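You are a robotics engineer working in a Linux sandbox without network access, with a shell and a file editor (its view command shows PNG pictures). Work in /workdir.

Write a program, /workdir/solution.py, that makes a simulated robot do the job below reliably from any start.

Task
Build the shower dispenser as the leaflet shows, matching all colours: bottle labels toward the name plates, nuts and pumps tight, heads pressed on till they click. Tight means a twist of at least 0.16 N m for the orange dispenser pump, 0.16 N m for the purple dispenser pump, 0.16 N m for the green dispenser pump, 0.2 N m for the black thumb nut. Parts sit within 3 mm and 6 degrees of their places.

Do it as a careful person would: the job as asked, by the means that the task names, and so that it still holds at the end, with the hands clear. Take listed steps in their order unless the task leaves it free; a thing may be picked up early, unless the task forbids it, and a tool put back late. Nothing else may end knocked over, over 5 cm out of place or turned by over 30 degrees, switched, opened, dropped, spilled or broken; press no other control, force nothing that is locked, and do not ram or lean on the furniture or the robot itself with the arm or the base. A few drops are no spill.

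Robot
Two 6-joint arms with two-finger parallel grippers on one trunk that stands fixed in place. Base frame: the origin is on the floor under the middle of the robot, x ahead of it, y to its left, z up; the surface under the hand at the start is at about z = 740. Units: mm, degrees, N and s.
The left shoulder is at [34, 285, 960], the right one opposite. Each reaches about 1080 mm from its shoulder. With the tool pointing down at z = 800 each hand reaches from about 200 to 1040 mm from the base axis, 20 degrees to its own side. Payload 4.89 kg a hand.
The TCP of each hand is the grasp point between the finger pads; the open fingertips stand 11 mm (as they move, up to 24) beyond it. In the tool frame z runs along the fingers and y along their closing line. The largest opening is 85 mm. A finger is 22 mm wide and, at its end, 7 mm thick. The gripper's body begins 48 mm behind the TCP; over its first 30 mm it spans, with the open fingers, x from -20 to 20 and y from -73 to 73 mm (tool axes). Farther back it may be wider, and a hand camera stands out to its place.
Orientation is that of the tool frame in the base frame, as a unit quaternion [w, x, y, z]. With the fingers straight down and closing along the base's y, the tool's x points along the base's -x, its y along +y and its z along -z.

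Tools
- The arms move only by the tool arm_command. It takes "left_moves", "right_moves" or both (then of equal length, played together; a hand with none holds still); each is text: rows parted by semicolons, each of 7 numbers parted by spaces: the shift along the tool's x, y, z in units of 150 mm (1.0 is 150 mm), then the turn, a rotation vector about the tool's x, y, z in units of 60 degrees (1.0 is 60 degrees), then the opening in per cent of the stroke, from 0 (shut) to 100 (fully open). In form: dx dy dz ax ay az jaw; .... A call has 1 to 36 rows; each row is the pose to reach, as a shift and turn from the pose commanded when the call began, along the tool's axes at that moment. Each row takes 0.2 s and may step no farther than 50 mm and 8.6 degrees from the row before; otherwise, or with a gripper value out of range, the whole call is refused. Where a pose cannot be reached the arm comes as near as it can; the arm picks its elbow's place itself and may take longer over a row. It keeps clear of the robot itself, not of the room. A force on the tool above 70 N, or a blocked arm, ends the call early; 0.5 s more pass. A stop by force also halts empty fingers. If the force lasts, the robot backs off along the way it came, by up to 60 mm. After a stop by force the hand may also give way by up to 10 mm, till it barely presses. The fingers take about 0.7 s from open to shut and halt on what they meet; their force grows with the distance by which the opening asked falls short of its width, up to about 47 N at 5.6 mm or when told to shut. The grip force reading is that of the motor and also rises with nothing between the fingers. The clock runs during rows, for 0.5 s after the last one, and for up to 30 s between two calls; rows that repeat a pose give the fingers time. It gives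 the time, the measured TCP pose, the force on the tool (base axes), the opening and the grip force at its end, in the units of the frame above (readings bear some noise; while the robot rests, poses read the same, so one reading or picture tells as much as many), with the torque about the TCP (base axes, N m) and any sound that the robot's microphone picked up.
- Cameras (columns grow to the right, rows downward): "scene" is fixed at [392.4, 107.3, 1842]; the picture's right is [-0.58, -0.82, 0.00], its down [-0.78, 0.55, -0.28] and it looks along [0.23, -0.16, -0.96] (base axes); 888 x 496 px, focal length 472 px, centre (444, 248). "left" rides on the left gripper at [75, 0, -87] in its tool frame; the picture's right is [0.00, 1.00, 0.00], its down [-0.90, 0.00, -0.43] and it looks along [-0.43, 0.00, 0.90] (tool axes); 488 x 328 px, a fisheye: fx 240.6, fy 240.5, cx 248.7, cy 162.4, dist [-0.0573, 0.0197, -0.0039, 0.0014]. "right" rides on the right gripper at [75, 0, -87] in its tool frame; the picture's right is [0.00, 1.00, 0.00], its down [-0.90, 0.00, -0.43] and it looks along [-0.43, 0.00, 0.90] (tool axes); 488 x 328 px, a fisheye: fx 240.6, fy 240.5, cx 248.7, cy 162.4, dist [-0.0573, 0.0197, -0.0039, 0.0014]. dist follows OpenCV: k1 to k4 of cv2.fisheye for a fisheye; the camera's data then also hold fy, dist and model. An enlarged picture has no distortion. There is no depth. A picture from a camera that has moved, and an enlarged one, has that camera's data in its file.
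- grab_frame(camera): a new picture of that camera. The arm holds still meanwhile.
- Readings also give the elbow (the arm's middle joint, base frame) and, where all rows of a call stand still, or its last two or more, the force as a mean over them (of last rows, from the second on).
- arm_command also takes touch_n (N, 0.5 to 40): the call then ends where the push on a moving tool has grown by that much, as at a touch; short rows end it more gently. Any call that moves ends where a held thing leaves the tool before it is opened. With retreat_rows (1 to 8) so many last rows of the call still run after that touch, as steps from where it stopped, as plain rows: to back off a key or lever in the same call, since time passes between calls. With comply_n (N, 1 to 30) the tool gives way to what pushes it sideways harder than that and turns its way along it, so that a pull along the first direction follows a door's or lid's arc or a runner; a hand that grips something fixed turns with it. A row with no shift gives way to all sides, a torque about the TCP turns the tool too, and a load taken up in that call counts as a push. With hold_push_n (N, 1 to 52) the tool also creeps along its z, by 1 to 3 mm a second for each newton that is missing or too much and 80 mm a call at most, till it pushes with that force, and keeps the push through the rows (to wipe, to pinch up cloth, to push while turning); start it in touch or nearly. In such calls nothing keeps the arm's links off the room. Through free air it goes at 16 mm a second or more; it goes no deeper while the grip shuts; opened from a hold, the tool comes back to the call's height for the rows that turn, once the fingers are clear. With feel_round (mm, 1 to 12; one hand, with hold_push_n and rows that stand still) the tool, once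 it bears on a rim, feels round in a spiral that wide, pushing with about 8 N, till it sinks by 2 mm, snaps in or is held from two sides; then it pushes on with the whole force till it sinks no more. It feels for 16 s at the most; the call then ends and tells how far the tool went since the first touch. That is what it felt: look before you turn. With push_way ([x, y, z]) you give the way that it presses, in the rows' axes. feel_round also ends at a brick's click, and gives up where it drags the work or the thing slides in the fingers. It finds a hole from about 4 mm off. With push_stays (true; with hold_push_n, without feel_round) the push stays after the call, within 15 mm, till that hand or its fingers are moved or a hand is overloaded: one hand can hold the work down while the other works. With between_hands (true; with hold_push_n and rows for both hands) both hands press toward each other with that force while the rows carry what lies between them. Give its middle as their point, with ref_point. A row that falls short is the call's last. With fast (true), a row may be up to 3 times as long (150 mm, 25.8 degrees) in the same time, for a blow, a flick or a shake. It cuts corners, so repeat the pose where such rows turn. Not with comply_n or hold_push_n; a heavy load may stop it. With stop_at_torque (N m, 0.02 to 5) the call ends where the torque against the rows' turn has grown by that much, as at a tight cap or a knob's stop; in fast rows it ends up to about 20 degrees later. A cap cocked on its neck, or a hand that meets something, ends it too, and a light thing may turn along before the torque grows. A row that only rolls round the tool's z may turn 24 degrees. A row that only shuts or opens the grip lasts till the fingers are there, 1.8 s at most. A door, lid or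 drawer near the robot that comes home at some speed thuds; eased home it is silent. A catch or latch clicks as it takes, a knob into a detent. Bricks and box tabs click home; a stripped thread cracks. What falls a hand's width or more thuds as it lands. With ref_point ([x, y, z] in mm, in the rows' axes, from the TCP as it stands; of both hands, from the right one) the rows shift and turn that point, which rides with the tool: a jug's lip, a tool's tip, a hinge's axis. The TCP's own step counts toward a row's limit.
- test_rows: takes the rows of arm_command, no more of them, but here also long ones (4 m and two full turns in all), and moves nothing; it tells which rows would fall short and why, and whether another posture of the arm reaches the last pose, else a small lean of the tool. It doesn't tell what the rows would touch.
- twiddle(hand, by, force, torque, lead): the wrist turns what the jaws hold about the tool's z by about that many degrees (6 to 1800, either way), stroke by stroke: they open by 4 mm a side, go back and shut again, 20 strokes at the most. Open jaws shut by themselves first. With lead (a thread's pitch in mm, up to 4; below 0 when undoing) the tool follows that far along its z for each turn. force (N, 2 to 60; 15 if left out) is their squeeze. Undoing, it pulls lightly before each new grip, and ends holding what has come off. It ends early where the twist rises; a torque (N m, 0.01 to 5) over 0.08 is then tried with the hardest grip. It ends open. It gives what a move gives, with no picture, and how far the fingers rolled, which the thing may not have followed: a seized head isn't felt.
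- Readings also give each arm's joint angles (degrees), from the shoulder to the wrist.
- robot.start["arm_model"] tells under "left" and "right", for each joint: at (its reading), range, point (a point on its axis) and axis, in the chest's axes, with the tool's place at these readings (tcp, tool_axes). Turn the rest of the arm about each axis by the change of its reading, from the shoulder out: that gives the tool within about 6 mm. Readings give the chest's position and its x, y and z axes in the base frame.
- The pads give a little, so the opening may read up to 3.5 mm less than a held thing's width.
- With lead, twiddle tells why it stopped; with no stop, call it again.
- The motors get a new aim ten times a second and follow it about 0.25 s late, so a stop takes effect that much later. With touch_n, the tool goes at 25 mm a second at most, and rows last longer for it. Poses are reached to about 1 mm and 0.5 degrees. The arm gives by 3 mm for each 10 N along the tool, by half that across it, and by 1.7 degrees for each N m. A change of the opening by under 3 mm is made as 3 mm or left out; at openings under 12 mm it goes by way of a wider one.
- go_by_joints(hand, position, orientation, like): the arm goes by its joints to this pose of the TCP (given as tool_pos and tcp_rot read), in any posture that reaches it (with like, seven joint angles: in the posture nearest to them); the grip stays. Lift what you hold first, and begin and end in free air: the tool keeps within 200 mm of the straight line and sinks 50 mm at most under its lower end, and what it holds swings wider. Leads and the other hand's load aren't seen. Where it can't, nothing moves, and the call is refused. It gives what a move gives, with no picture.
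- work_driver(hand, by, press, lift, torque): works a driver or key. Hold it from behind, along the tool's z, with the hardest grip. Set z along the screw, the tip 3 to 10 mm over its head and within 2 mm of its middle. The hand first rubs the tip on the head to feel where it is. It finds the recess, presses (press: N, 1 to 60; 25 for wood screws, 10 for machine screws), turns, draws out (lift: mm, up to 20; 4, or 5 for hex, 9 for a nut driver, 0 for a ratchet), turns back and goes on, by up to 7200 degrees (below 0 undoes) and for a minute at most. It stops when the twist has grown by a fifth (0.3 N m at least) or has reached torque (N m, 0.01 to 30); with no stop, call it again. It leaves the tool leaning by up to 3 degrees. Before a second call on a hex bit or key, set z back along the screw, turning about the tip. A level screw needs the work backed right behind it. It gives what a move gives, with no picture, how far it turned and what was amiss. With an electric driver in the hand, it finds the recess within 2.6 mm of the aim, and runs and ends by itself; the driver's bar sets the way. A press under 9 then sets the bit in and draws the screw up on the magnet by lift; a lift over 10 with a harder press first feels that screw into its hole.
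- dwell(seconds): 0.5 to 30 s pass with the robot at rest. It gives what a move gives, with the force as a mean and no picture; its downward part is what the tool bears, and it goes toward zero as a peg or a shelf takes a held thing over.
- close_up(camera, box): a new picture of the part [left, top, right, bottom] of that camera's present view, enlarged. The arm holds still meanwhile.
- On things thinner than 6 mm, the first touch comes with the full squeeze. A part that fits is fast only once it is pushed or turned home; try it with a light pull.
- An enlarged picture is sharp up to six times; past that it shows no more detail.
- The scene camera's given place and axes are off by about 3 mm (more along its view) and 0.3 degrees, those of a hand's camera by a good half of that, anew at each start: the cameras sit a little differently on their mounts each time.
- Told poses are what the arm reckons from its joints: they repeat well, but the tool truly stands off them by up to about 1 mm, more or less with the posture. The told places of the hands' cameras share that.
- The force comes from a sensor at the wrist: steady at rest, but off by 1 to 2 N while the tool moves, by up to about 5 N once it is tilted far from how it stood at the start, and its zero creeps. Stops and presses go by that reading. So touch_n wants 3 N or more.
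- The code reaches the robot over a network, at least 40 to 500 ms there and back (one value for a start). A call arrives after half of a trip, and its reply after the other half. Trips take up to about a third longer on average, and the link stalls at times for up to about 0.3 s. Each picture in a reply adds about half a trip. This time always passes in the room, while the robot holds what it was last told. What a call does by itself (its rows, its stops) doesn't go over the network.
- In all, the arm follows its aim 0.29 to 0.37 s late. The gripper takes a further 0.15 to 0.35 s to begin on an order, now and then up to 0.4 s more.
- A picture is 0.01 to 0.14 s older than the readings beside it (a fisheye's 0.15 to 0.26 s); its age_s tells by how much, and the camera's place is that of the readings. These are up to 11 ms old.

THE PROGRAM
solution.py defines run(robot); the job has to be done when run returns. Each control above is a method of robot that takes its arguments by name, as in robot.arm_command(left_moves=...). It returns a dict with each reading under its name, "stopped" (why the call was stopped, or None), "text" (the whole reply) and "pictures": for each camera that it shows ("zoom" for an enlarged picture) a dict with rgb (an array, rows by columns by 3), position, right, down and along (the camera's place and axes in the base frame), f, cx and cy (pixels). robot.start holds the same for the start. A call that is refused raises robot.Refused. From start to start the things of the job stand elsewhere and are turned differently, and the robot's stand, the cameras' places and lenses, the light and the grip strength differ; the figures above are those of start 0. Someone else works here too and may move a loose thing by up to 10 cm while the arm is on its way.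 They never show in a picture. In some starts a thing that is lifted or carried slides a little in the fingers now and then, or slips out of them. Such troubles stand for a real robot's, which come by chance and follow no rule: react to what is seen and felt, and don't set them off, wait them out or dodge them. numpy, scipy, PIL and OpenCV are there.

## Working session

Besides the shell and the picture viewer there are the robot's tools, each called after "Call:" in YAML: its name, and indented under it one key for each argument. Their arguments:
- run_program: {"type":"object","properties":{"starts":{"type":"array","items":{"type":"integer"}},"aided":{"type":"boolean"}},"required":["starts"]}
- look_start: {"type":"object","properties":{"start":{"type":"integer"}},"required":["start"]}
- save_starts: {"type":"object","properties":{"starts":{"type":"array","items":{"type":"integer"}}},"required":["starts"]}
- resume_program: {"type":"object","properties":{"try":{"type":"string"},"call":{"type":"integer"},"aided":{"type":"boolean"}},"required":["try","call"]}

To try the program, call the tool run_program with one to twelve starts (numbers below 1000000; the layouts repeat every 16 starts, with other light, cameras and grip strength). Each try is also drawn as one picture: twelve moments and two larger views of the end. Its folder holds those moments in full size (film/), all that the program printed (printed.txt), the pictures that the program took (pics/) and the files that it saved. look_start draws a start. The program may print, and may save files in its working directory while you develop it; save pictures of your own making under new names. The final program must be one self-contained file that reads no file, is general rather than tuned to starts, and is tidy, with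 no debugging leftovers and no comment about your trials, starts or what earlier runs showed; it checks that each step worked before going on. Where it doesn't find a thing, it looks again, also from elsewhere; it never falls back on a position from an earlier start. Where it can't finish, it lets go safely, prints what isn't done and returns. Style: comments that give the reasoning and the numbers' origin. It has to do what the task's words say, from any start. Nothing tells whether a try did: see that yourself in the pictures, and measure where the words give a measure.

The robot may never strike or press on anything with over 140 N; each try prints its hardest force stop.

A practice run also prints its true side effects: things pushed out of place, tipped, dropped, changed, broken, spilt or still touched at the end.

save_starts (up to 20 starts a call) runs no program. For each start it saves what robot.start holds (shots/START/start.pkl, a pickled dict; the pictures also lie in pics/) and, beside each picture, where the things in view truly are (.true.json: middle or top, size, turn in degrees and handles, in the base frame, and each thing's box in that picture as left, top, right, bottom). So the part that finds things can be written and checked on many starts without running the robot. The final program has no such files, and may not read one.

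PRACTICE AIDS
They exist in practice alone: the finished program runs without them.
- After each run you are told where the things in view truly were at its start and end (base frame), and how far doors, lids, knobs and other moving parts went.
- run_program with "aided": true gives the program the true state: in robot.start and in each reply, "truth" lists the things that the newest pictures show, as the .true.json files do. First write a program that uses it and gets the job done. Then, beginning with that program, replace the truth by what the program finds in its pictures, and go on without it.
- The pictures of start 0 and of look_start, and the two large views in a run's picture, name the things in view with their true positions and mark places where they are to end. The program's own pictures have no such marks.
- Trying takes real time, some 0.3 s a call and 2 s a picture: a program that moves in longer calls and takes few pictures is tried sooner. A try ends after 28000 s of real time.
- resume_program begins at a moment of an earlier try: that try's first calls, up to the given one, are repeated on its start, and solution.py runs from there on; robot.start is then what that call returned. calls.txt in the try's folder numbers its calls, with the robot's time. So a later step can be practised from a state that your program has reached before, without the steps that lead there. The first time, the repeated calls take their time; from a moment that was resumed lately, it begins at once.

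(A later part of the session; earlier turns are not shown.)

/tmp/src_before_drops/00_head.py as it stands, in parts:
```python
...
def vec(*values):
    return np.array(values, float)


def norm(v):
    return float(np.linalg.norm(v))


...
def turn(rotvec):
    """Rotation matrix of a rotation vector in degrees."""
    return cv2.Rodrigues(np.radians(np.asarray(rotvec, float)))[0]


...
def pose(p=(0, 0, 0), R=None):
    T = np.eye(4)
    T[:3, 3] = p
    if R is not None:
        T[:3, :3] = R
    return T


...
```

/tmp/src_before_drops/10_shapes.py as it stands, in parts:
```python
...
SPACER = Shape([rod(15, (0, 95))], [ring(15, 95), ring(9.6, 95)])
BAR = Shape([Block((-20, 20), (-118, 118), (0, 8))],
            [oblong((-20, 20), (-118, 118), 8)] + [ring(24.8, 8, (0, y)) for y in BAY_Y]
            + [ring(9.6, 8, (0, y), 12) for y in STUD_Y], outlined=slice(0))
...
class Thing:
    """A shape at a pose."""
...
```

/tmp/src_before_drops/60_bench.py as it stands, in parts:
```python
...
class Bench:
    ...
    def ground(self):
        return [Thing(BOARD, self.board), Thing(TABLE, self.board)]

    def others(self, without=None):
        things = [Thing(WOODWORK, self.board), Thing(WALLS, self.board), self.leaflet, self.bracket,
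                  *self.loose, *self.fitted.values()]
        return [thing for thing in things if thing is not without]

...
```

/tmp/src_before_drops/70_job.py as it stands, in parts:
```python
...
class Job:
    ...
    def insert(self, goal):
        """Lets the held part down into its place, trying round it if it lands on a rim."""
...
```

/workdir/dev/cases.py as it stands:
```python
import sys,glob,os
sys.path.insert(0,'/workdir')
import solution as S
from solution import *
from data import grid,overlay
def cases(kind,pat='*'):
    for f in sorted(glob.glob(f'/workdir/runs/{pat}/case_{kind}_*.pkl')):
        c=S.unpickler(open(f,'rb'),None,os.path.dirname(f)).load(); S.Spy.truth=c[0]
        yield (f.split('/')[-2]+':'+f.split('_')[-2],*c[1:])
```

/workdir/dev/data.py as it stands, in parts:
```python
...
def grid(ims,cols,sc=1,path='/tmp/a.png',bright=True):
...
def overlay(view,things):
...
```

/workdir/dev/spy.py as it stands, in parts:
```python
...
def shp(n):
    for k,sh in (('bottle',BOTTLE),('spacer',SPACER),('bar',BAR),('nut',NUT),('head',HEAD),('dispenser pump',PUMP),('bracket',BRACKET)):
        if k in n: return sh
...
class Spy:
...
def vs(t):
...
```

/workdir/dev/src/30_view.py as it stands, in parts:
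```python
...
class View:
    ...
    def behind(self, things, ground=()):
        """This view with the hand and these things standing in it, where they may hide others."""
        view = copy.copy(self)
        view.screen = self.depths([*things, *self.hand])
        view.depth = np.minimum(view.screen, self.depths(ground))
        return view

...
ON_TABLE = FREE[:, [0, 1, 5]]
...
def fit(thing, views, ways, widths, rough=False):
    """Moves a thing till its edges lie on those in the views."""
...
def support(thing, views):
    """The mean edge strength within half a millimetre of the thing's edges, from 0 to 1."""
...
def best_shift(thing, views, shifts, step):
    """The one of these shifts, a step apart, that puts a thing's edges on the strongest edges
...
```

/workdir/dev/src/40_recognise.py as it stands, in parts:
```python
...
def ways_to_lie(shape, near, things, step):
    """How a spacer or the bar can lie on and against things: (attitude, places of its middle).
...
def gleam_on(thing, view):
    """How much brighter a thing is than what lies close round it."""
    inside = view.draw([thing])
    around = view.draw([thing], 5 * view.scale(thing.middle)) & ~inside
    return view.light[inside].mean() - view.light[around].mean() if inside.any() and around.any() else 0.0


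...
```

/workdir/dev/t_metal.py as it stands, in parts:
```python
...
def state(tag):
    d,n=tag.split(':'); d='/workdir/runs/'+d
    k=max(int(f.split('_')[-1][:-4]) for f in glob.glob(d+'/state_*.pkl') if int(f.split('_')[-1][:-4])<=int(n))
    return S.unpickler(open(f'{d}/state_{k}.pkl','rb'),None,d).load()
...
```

```bash
cd /workdir/dev; cat > /tmp/t.py <<'E'
import sys,time; sys.path.insert(0,'/workdir/dev')
from t_metal import *
S.case=lambda *a:None; ims=[]
for pat,want in (('012_start45','0290'),('012_start46','0282'),('012_start37','0412'),('012_start33','0352')):
  for tag,s,c,v,n,l,r in cases('rec',pat):
    if not tag.endswith(want): continue
    b=state(tag).bench; others=[t for t in b.others() if not(t.shape is s and t in b.loose)]; things=b.ground()+others
    v=[x.behind(others,b.ground()) for x in v]; bare=[x.behind([]) for x in v]; step=4 if s is BAR else 2.5
    t=min((t for t in S.Spy.truth if S.shp(t['name']) is s),key=lambda t:norm(n-t['centre']))
    print(tag,t['centre'],t['yaw'],t['tilt'])
    if s is SPACER: R=turn((t['yaw'])*Z)@turn(90*Y); c=vec(*t['centre'][:2],756.6)
    else: R=turn(-53*Y); c=vec(*t['centre'])
    g=Thing(s,pose(c-R@s.bulk,R))
    def show(k,g): print('  ',k,S.vs(g),'sup %.2f gleam %.2f'%(support(g,v),np.mean([gleam_on(g,x) for x in v])),'slide %.2f'%best_shift(g,bare,np.zeros((1,3)),step)[1])
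    show('true',g); show('fit',fit(g,v,ON_TABLE,(2.5,2,1.5,1,1,1))); show('fit1',fit(g,v,ON_TABLE,(1,1,1)))
    ims+=[overlay(x,[g]) for x in v]
    slid=[best_shift(Thing(s,pose(n-R@s.bulk,R)),bare,p-n,step) for R,p in ways_to_lie(s,n,things,step)]
    for g,q in sorted(slid,key=lambda s:-s[1])[:5]: show('slid',g)
grid(ims,4,0.8)
E
python3 /tmp/t.py
```

```text
012_start45:0290 [668.0, 243.0, 756.0] -86.0 90
   true -spacer (668.0 243.0 756.6) yaw -86.0 tilt 90.0 | err (0.0 0.0 0.6) ttilt 90 sup 0.19 gleam 0.01 slide 0.15
   fit -spacer (667.7 242.3 756.6) yaw -86.7 tilt 90.0 | err (-0.3 -0.7 0.6) ttilt 90 sup 0.19 gleam 0.01 slide 0.14
   fit1 -spacer (667.8 242.5 756.6) yaw -86.6 tilt 90.0 | err (-0.2 -0.5 0.6) ttilt 90 sup 0.19 gleam 0.01 slide 0.14
   slid -spacer (667.9 248.8 756.2) yaw 95.0 tilt 90.0 | err (-0.1 5.8 0.2) ttilt 90 sup 0.51 gleam -0.01 slide 0.57
   slid -spacer (667.9 246.3 756.2) yaw 90.0 tilt 90.0 | err (-0.1 3.3 0.2) ttilt 90 sup 0.52 gleam 0.14 slide 0.56
   slid -spacer (670.4 243.8 756.2) yaw 100.0 tilt 90.0 | err (2.4 0.8 0.2) ttilt 90 sup 0.48 gleam 0.22 slide 0.53
   slid -spacer (687.9 251.3 756.2) yaw 115.0 tilt 90.0 | err (19.9 8.3 0.2) ttilt 90 sup 0.42 gleam 0.00 slide 0.44
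   slid -spacer (690.4 246.3 756.2) yaw 120.0 tilt 90.0 | err (22.4 3.3 0.2) ttilt 90 sup 0.43 gleam -0.01 slide 0.45
012_start46:0282 [637.0, 237.0, 756.0] -26.0 90
   true -spacer (637.0 237.0 756.6) yaw -26.0 tilt 90.0 | err (0.0 0.0 0.6) ttilt 90 sup 0.15 gleam 0.01 slide 0.09
   fit -spacer (637.2 236.6 756.6) yaw -26.6 tilt 90.0 | err (0.2 -0.4 0.6) ttilt 90 sup 0.15 gleam 0.00 slide 0.09
   fit1 -spacer (637.0 236.6 756.6) yaw -25.9 tilt 90.0 | err (-0.0 -0.4 0.6) ttilt 90 sup 0.15 gleam 0.00 slide 0.09
   slid -spacer (634.0 238.7 756.5) yaw 155.0 tilt 90.0 | err (-3.0 1.7 0.5) ttilt 90 sup 0.56 gleam 0.26 slide 0.61
   slid -spacer (636.5 236.2 756.5) yaw 150.0 tilt 90.0 | err (-0.5 -0.8 0.5) ttilt 90 sup 0.52 gleam 0.44 slide 0.56
   slid -spacer (634.0 236.2 759.8) yaw 155.0 tilt 94.0 | err (-3.0 -0.8 3.8) ttilt 90 sup 0.45 gleam 0.37 slide 0.54
   slid -spacer (639.0 236.2 763.0) yaw 160.0 tilt 98.0 | err (2.0 -0.8 7.0) ttilt 90 sup 0.53 gleam 0.29 slide 0.54
   slid -spacer (636.5 236.2 763.0) yaw 155.0 tilt 98.0 | err (-0.5 -0.8 7.0) ttilt 90 sup 0.48 gleam 0.40 slide 0.53
012_start37:0412 [647.0, 233.0, 756.0] 116.0 90
   true -spacer (647.0 233.0 756.6) yaw 116.0 tilt 90.0 | err (0.0 0.0 0.6) ttilt 90 sup 0.07 gleam -0.01 slide 0.05
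   fit -spacer (647.0 233.0 756.6) yaw 116.9 tilt 90.0 | err (-0.0 -0.0 0.6) ttilt 90 sup 0.07 gleam -0.01 slide 0.05
   fit1 -spacer (647.4 233.2 756.6) yaw 115.9 tilt 90.0 | err (0.4 0.2 0.6) ttilt 90 sup 0.07 gleam -0.01 slide 0.05
   slid -spacer (646.2 229.7 756.9) yaw 115.0 tilt 90.0 | err (-0.8 -3.3 0.9) ttilt 90 sup 0.51 gleam 0.16 slide 0.56
   slid -spacer (646.2 229.7 756.9) yaw 120.0 tilt 90.0 | err (-0.8 -3.3 0.9) ttilt 90 sup 0.55 gleam 0.13 slide 0.54
   slid -spacer (643.7 237.2 756.9) yaw 110.0 tilt 90.0 | err (-3.3 4.2 0.9) ttilt 90 sup 0.51 gleam 0.01 slide 0.52
   slid -spacer (648.7 227.2 756.9) yaw 125.0 tilt 90.0 | err (1.7 -5.8 0.9) ttilt 90 sup 0.51 gleam 0.02 slide 0.50
   slid -spacer (643.7 237.2 756.9) yaw 105.0 tilt 90.0 | err (-3.3 4.2 0.9) ttilt 90 sup 0.46 gleam 0.01 slide 0.47
012_start33:0352 [669.0, -41.0, 866.0] -90.0 53
   true -bar (669.0 -41.0 866.0) yaw 0.0 tilt 53.0 | err (0.0 0.0 0.0) dyaw 0.0 ttilt 53 sup 0.67 gleam 0.03 slide 0.61
   fit -bar (669.2 -39.6 866.0) yaw 0.1 tilt 53.0 | err (0.2 1.4 0.0) dyaw 0.1 ttilt 53 sup 0.74 gleam 0.03 slide 0.63
   fit1 -bar (669.2 -39.6 866.0) yaw 0.1 tilt 53.0 | err (0.2 1.4 0.0) dyaw 0.1 ttilt 53 sup 0.74 gleam 0.03 slide 0.63
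   slid -bar (642.9 -55.5 775.1) yaw 3.0 tilt 75.0 | err (-26.1 -14.5 -90.9) dyaw 3.0 ttilt 53 sup 0.59 gleam -0.14 slide 0.65
   slid -bar (646.9 -43.5 788.8) yaw -177.6 tilt 75.1 | err (-22.1 -2.5 -77.2) dyaw 2.4 ttilt 53 sup 0.54 gleam 0.04 slide 0.64
   slid -bar (638.9 -51.5 775.1) yaw 6.0 tilt 75.0 | err (-30.1 -10.5 -90.9) dyaw 6.0 ttilt 53 sup 0.52 gleam -0.06 slide 0.58
   slid -bar (646.9 -35.5 788.8) yaw -2.4 tilt 75.1 | err (-22.1 5.5 -77.2) dyaw -2.4 ttilt 53 sup 0.56 gleam 0.05 slide 0.57
   slid -bar (642.9 -31.5 784.4) yaw 0.6 tilt 75.1 | err (-26.1 9.5 -81.6) dyaw 0.6 ttilt 53 sup 0.57 gleam -0.02 slide 0.58
```

```bash
cd /workdir/dev; wc -l src/*.py; cat build.sh; cat src/00_head.py src/10_shapes.py
```

```text
   118 src/00_head.py
   222 src/10_shapes.py
   158 src/20_arm.py
   370 src/30_view.py
   259 src/40_recognise.py
   226 src/50_plan.py
   346 src/60_bench.py
   422 src/70_job.py
  2121 total
#!/bin/bash
# build.sh [extra dev files]: the sources, then whatever overrides them for an experiment
cd /workdir/dev; cat src/*.py "$@" > ../solution.py; python3 -m py_compile ../solution.py && wc -l ../solution.py
"""Builds the three-bottle shower dispenser of the leaflet.

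Order of the leaflet: bottles, spacer tubes, lock bar, thumb nuts, pumps, heads.
Each part is found by fitting its shape to pictures of the hand cameras, gripped where the
hand has room, measured again in the fingers, fitted by touch and then checked.

Units: mm, degrees, N, N m. A pose is a 4 x 4 matrix in the robot's base frame.
"""
import collections
import contextlib
import copy
import functools
import heapq
import itertools
import re

import cv2
import numpy as np
from scipy.spatial.transform import Rotation


class Trouble(Exception):
    """A step did not work out; whoever catches it looks again and retries."""


# ---------------------------------------------------------------------------------------------
# Poses
# ---------------------------------------------------------------------------------------------

X, Y, Z = np.eye(3)
DOWN = np.diag([-1.0, 1.0, -1.0])  # fingers down, closing along y, camera on the robot's side


def vec(*values):
    return np.array(values, float)


def norm(v):
    return float(np.linalg.norm(v))


def unit(v):
    return v / max(norm(v), 1e-9)


def wrap(angle, period=360.0):
    return (angle + period / 2) % period - period / 2


def turn(rotvec):
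    """Rotation matrix of a rotation vector in degrees."""
    return cv2.Rodrigues(np.radians(np.asarray(rotvec, float)))[0]


def turn_of(R):
    """Rotation vector, in degrees, of a rotation matrix."""
    return np.degrees(Rotation.from_matrix(R).as_rotvec())


def swing(a, b):
    """The smallest turn (rotation vector) that takes the unit vector a to b."""
    axis = np.cross(a, b)
    angle = np.degrees(np.arctan2(norm(axis), a @ b))
    return angle * (unit(axis) if norm(axis) > 1e-9 else X)


def pose(p=(0, 0, 0), R=None):
    T = np.eye(4)
    T[:3, 3] = p
    if R is not None:
        T[:3, :3] = R
    return T


def upright(p, yaw=0.0):
    return pose(p, turn(yaw * Z))


def inverse(T):
    return pose(-T[:3, :3].T @ T[:3, 3], T[:3, :3].T)


def apply(T, points):
    return np.asarray(points, float) @ T[:3, :3].T + T[:3, 3]


def shifted(T, by):
    return pose(T[:3, 3] + by, T[:3, :3])


def at_height(T, z):
    return shifted(T, (z - T[2, 3]) * Z)


def tilt_of(T):
    """Angle between a thing's own z and the vertical."""
    return float(np.degrees(np.arccos(np.clip(T[2, 2], -1, 1))))


def heading(v):
    return float(np.degrees(np.arctan2(v[1], v[0])))


def yaw_of(T):
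    """Heading of a thing's own x once the thing is set upright the shortest way."""
    return heading(turn(swing(T[:3, 2], Z)) @ T[:3, 0])


def tool_down(p, yaw=0.0, lean=(0, 0, 0)):
    """A tool pose: fingers down, turned by yaw, then leant about a level rotation vector."""
    return pose(p, turn(lean) @ turn(yaw * Z) @ DOWN)


def yaw_and_lean(T):
    lean = swing(-Z, T[:3, 2])
    return heading(-(turn(-lean) @ T[:3, 0])), lean


# ---------------------------------------------------------------------------------------------
# Shapes. All sizes are measured on the kit, in pictures from known camera places.
# ---------------------------------------------------------------------------------------------

def box_distance(points, half, radius):
    """Signed distance of points from a centred box whose upright edges are rounded."""
    d = np.abs(points) - half
    x, y, z = d[..., 0] + radius, d[..., 1] + radius, d[..., 2]
    side = np.hypot(np.maximum(x, 0), np.maximum(y, 0)) + np.minimum(np.maximum(x, y), 0) - radius
    return np.hypot(np.maximum(side, 0), np.maximum(z, 0)) + np.minimum(np.maximum(side, z), 0)


class Block:
    """A convex piece: a box whose upright edges are rounded (a cylinder, if fully so).

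    bevel rounds off the (bottom, top) edges; it shows in pictures but is too small to count
    for collisions.
    """

    def __init__(self, x, y, z, radius=0.0, bevel=(0.0, 0.0)):
        self.centre = np.mean([x, y, z], axis=1)
        self.half = np.ptp(np.array([x, y, z], float), axis=1) / 2
        self.radius = radius
        self.slack = 0.15 + 0.5 * max(*bevel, radius if radius < self.half[0] else 0)
        steps = 1 if radius == 0 else 3 if radius < 3 else 8
        angles = np.radians([90 * (q + (i + 0.5) / steps) for q in range(4) for i in range(steps)])
        out = np.c_[np.cos(angles), np.sin(angles)]
        rim = self.centre[:2] + np.sign(out) * (self.half[:2] - radius) + out * radius
        rings = []
        for level, inward, size in ((min(z), 1, bevel[0]), (max(z), -1, bevel[1])):
            for a in np.radians([0, 45, 90] if size else [0]):
                height = level + inward * size * (1 - np.sin(a))
                rings.append(np.c_[rim - out * size * (1 - np.cos(a)), np.full(len(rim), height)])
        self.points = np.vstack(rings)

    def entry(self, eye, rays):
        """After how many ray lengths each ray enters this piece; infinite if it misses.

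        Eye and rays are in the owner's frame. The piece is shrunk a little, so that it does not
        hide its own edges.
        """
        start, half = eye - self.centre, self.half - self.slack
        rays = np.where(np.abs(rays) < 1e-9, 1e-9, rays)
        a, b = (-half - start) / rays, (half - start) / rays
        enter, leave = np.minimum(a, b).max(1), np.maximum(a, b).min(1)
        if self.radius >= self.half[0]:
            square = (rays[:, :2] ** 2).sum(1)
            mid = -(rays[:, :2] @ start[:2]) / square
            root = np.sqrt(np.maximum(mid ** 2 - (start[:2] @ start[:2] - half[0] ** 2) / square, 0))
            enter, leave = np.maximum(enter, mid - root), np.minimum(leave, mid + root)
        return np.where(leave > np.maximum(enter, 0), enter, np.inf)


def about(middle, half):
    return middle - half, middle + half


def rod(diameter, z, at=(0, 0), bevel=(0.0, 0.0)):
    r = diameter / 2
    return Block(about(at[0], r), about(at[1], r), z, r, bevel)


def ring(diameter, z, at=(0, 0), count=20):
    """A level circle as short segments."""
    a = np.linspace(0, 2 * np.pi, count + 1)
    r = diameter / 2 / np.cos(np.pi / count)  # so that the segments' middles lie on the circle
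    corners = np.c_[at[0] + r * np.cos(a), at[1] + r * np.sin(a), np.full(count + 1, z)]
    return np.stack([corners[:-1], corners[1:]], 1)


def trace(corners, z, step=6.0):
    """A level polyline as short segments."""
    segments = []
    for a, b in zip(corners, corners[1:]):
        ends = np.linspace((*a, z), (*b, z), int(norm(np.subtract(a, b)) / step) + 2)
        segments.append(np.stack([ends[:-1], ends[1:]], 1))
    return np.vstack(segments)


def oblong(x, y, z, step=6.0):
    return trace([(x[0], y[0]), (x[1], y[0]), (x[1], y[1]), (x[0], y[1]), (x[0], y[0])], z, step)


def skin(blocks, spacing):
    """Points spread over the blocks, to test them against obstacles."""
    points = []
    for b in blocks:
        axes = [np.linspace(c - h, c + h, int(2 * h / spacing) + 2) for c, h in zip(b.centre, b.half)]
        grid = np.stack(np.meshgrid(*axes), -1).reshape(-1, 3)
        depth = box_distance(grid - b.centre, b.half, b.radius)
        points.append(grid[(depth > -0.7 * spacing) & (depth < 0.01)])
        if b.radius:
            points.append(b.points[::2])
    return np.vstack(points)


class Shape:
    """Convex blocks, of which some count as outline, and further sharp edges (marks)."""

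    def __init__(self, blocks, marks=(), outlined=slice(None)):
        self.blocks, self.outlined = blocks, blocks[outlined]
        self.marks = np.vstack(marks) if marks else np.zeros((0, 2, 3))
        self.points = np.vstack([b.points for b in blocks])
        self.bulk = np.average([b.centre for b in blocks], 0, [b.half.prod() for b in blocks])
        self.radius = np.linalg.norm(self.points - self.bulk, axis=1).max()

    def skin(self):
        return skin(self.blocks, 12)


BAY_Y = (58.0, 0.0, -58.0)
STUD_Y = (104.0, -104.0)
PLATE_TOP, STUD_TOP = 5.0, 121.0

# A part's frame: z along its axis, up when fitted; x toward its label or nozzle.
# Its first block is the one that bears its colour.
BOTTLE = Shape([Block((-22, 22), (-22, 22), (0, 92), 3.5, (1.8, 0.3)),
                rod(22.5, (92, 120), bevel=(0, 1.6))], [ring(17, 120)])
SPACER = Shape([rod(15, (0, 95))], [ring(15, 95), ring(9.6, 95)])
BAR = Shape([Block((-20, 20), (-118, 118), (0, 8))],
            [oblong((-20, 20), (-118, 118), 8)] + [ring(24.8, 8, (0, y)) for y in BAY_Y]
            + [ring(9.6, 8, (0, y), 12) for y in STUD_Y], outlined=slice(0))
NUT = Shape([rod(25.7, (3.8, 14)), rod(16.5, (0, 3.8))],
            [ring(25.7, 14), ring(9.5, 14, count=14), ring(9.5, 0, count=14), ring(16.5, 0)])
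PUMP = Shape([rod(32.8, (0, 17)), rod(8, (17, 34), bevel=(0, 1.0)), rod(5, (-66, 0))],
             [ring(32.8, 17), ring(6, 34, count=12)])
HEAD = Shape([rod(21, (0, 19), bevel=(0, 2.2)),
              Block((9, 24.8), (-3.8, 3.8), (12.3, 18), 1.2, (1.2, 1.2))],
             [ring(18.1, 19), ring(20.8, 0), ring(10, 0, count=12)])

# The bracket's frame: origin under its middle, x away from the name plates, y along it.
BRACKET = Shape([rod(8, (PLATE_TOP, STUD_TOP), (0, y), (0, 1.2)) for y in STUD_Y]
                + [Block((-30, 30), (-118, 118), (0, PLATE_TOP)),
                   Block((-30, -23), (-87, 87), (PLATE_TOP, 22)),
                   Block((23, 30), (-87, 87), (PLATE_TOP, 34))],
                [ring(5.6, STUD_TOP, (0, y), 12) for y in STUD_Y]
                + [trace([(-29.3, 89 * s), (-29.3, 117.3 * s), (29.3, 117.3 * s), (29.3, 89 * s)],
                         PLATE_TOP, 4.0) for s in (1, -1)], outlined=slice(2))

# The parts board's frame: origin in the middle of its top, axes as the bracket's.
BOARD_HALF, BOARD_THICK = vec(165, 390), 9.0
BRACKET_AT, BAR_AT = vec(45, 0, 0), vec(-95, 0, 12)
PEGS_AT = (vec(0, 230, 0), vec(0, 310, 0))
RACK_SEATS = [vec(110, y, 76) for y in (-214, -280, -346)]
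BOARD = Shape([Block(about(0, BOARD_HALF[0]), about(0, BOARD_HALF[1]), (-BOARD_THICK, 0))],
              [oblong(about(0, BOARD_HALF[0]), about(0, BOARD_HALF[1]), 0, 15.0)], outlined=slice(0))
WOODWORK = Shape([Block(about(110, 22), about(-280, 98), (68, 76))]  # the rack for the pumps
                 + [Block(about(110, 22), about(y, 5), (0, 68)) for y in (-187, -373)]
                 + [Block(about(45 + x, 6), about(y, 15), (0, 6))  # the stops round the bracket
                    for x in (-37, 37) for y in (-99, 99)]
                 + [Block(about(45, 20), about(y, 6), (0, 6)) for y in (-125, 125)]
                 + [Block(about(-95, 25), about(y, 5), (0, 12)) for y in (-81, 81)]  # under the bar
                 + [rod(8, (0, 14), at[:2]) for at in PEGS_AT])
# The table ends 215 mm before the board's middle and 700 mm to either side, close to walls.
TABLE_FRONT, TABLE_SIDE = -215.0, 700.0
TABLE = Shape([Block((TABLE_FRONT, 620), about(0, TABLE_SIDE), (-BOARD_THICK - 100, -BOARD_THICK))])
WALLS = Shape([Block((-900, 900), (s * (TABLE_SIDE + 5), s * 900), (-700, 900)) for s in (1, -1)]
              + [Block((600, 900), (-900, 900), (-700, 900))])

# The leaflet is an A3 card that leans back by 27 degrees. Its frame: origin in the middle of its
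# lower edge, x up the card, z out of its face.
LEAFLET = Shape([Block((0, 297), (-210, 210), (-4, 0))], [oblong((0, 297), (-210, 210), 0, 12.0)],
                outlined=slice(0))
LEAFLET_LEAN = turn(-63 * Y)
# The scene camera places it to about 15 mm.
LEAFLET_ROOM = Shape([Block((-20, 320), (-232, 232), (-60, 18))])


# The gripper, in its tool frame. The sizes are those of the robot's description.
CAMERA = pose((75, 0, -87), np.array([[0, 1, 0], [-0.9026, 0, -0.4305], [-0.4305, 0, 0.9026]]).T)
FULL_OPEN = 85.0
# The robot's trunk, in the base frame. The wrist is kept 110 mm off it: its own 60 mm and the
# margin at which the robot refuses to go on.
TRUNK = Block((-130, 110), (-330, 330), (0, 1050))


def tip_reach(opening):
    """How far the fingertips stand beyond the TCP: 11 mm open, 24 mm nearly shut.

    The fingers swing on 57 mm links, which stand straight at an opening of 11 mm.
    """
    return np.sqrt(57.4 ** 2 - (opening / 2 - 5.5) ** 2) - 32.9


def finger_blocks(opening):
    """Both fingers: tip, upper half of the pad and the links up to the gripper's body."""
    tip, y = tip_reach(opening), opening / 2
    blocks = []
    for s in (1, -1):
        blocks += [Block((-11, 11), (s * y, s * (y + 8)), (tip - 16, tip)),
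                   Block((-11, 11), (s * y, s * (y + 14)), (tip - 38, tip - 16)),
                   Block((-19, 19), (s * min(y + 3, 25), s * (y + 33)), (-48, tip - 38))]
    return blocks


HAND_BODY = [Block((-20, 20), (-73, 73), (-78, -48)), rod(80, (-150, -78)),
             Block((55, 98), (-22, 22), (-118, -72)), Block((35, 75), (-12, 12), (-135, -100))]


class Thing:
    """A shape at a pose."""

    def __init__(self, shape, T, colour=None):
        self.shape, self.T, self.colour = shape, T, colour

    def at(self, T):
        return Thing(self.shape, T, self.colour)

    @property
    def points(self):
        return apply(self.T, self.shape.points)

    @property
    def middle(self):
        return apply(self.T, self.shape.bulk)

    def entry(self, eye, rays):
        eye, rays = apply(inverse(self.T), eye), rays @ self.T[:3, :3]
        return np.min([b.entry(eye, rays) for b in self.shape.blocks], axis=0)
```

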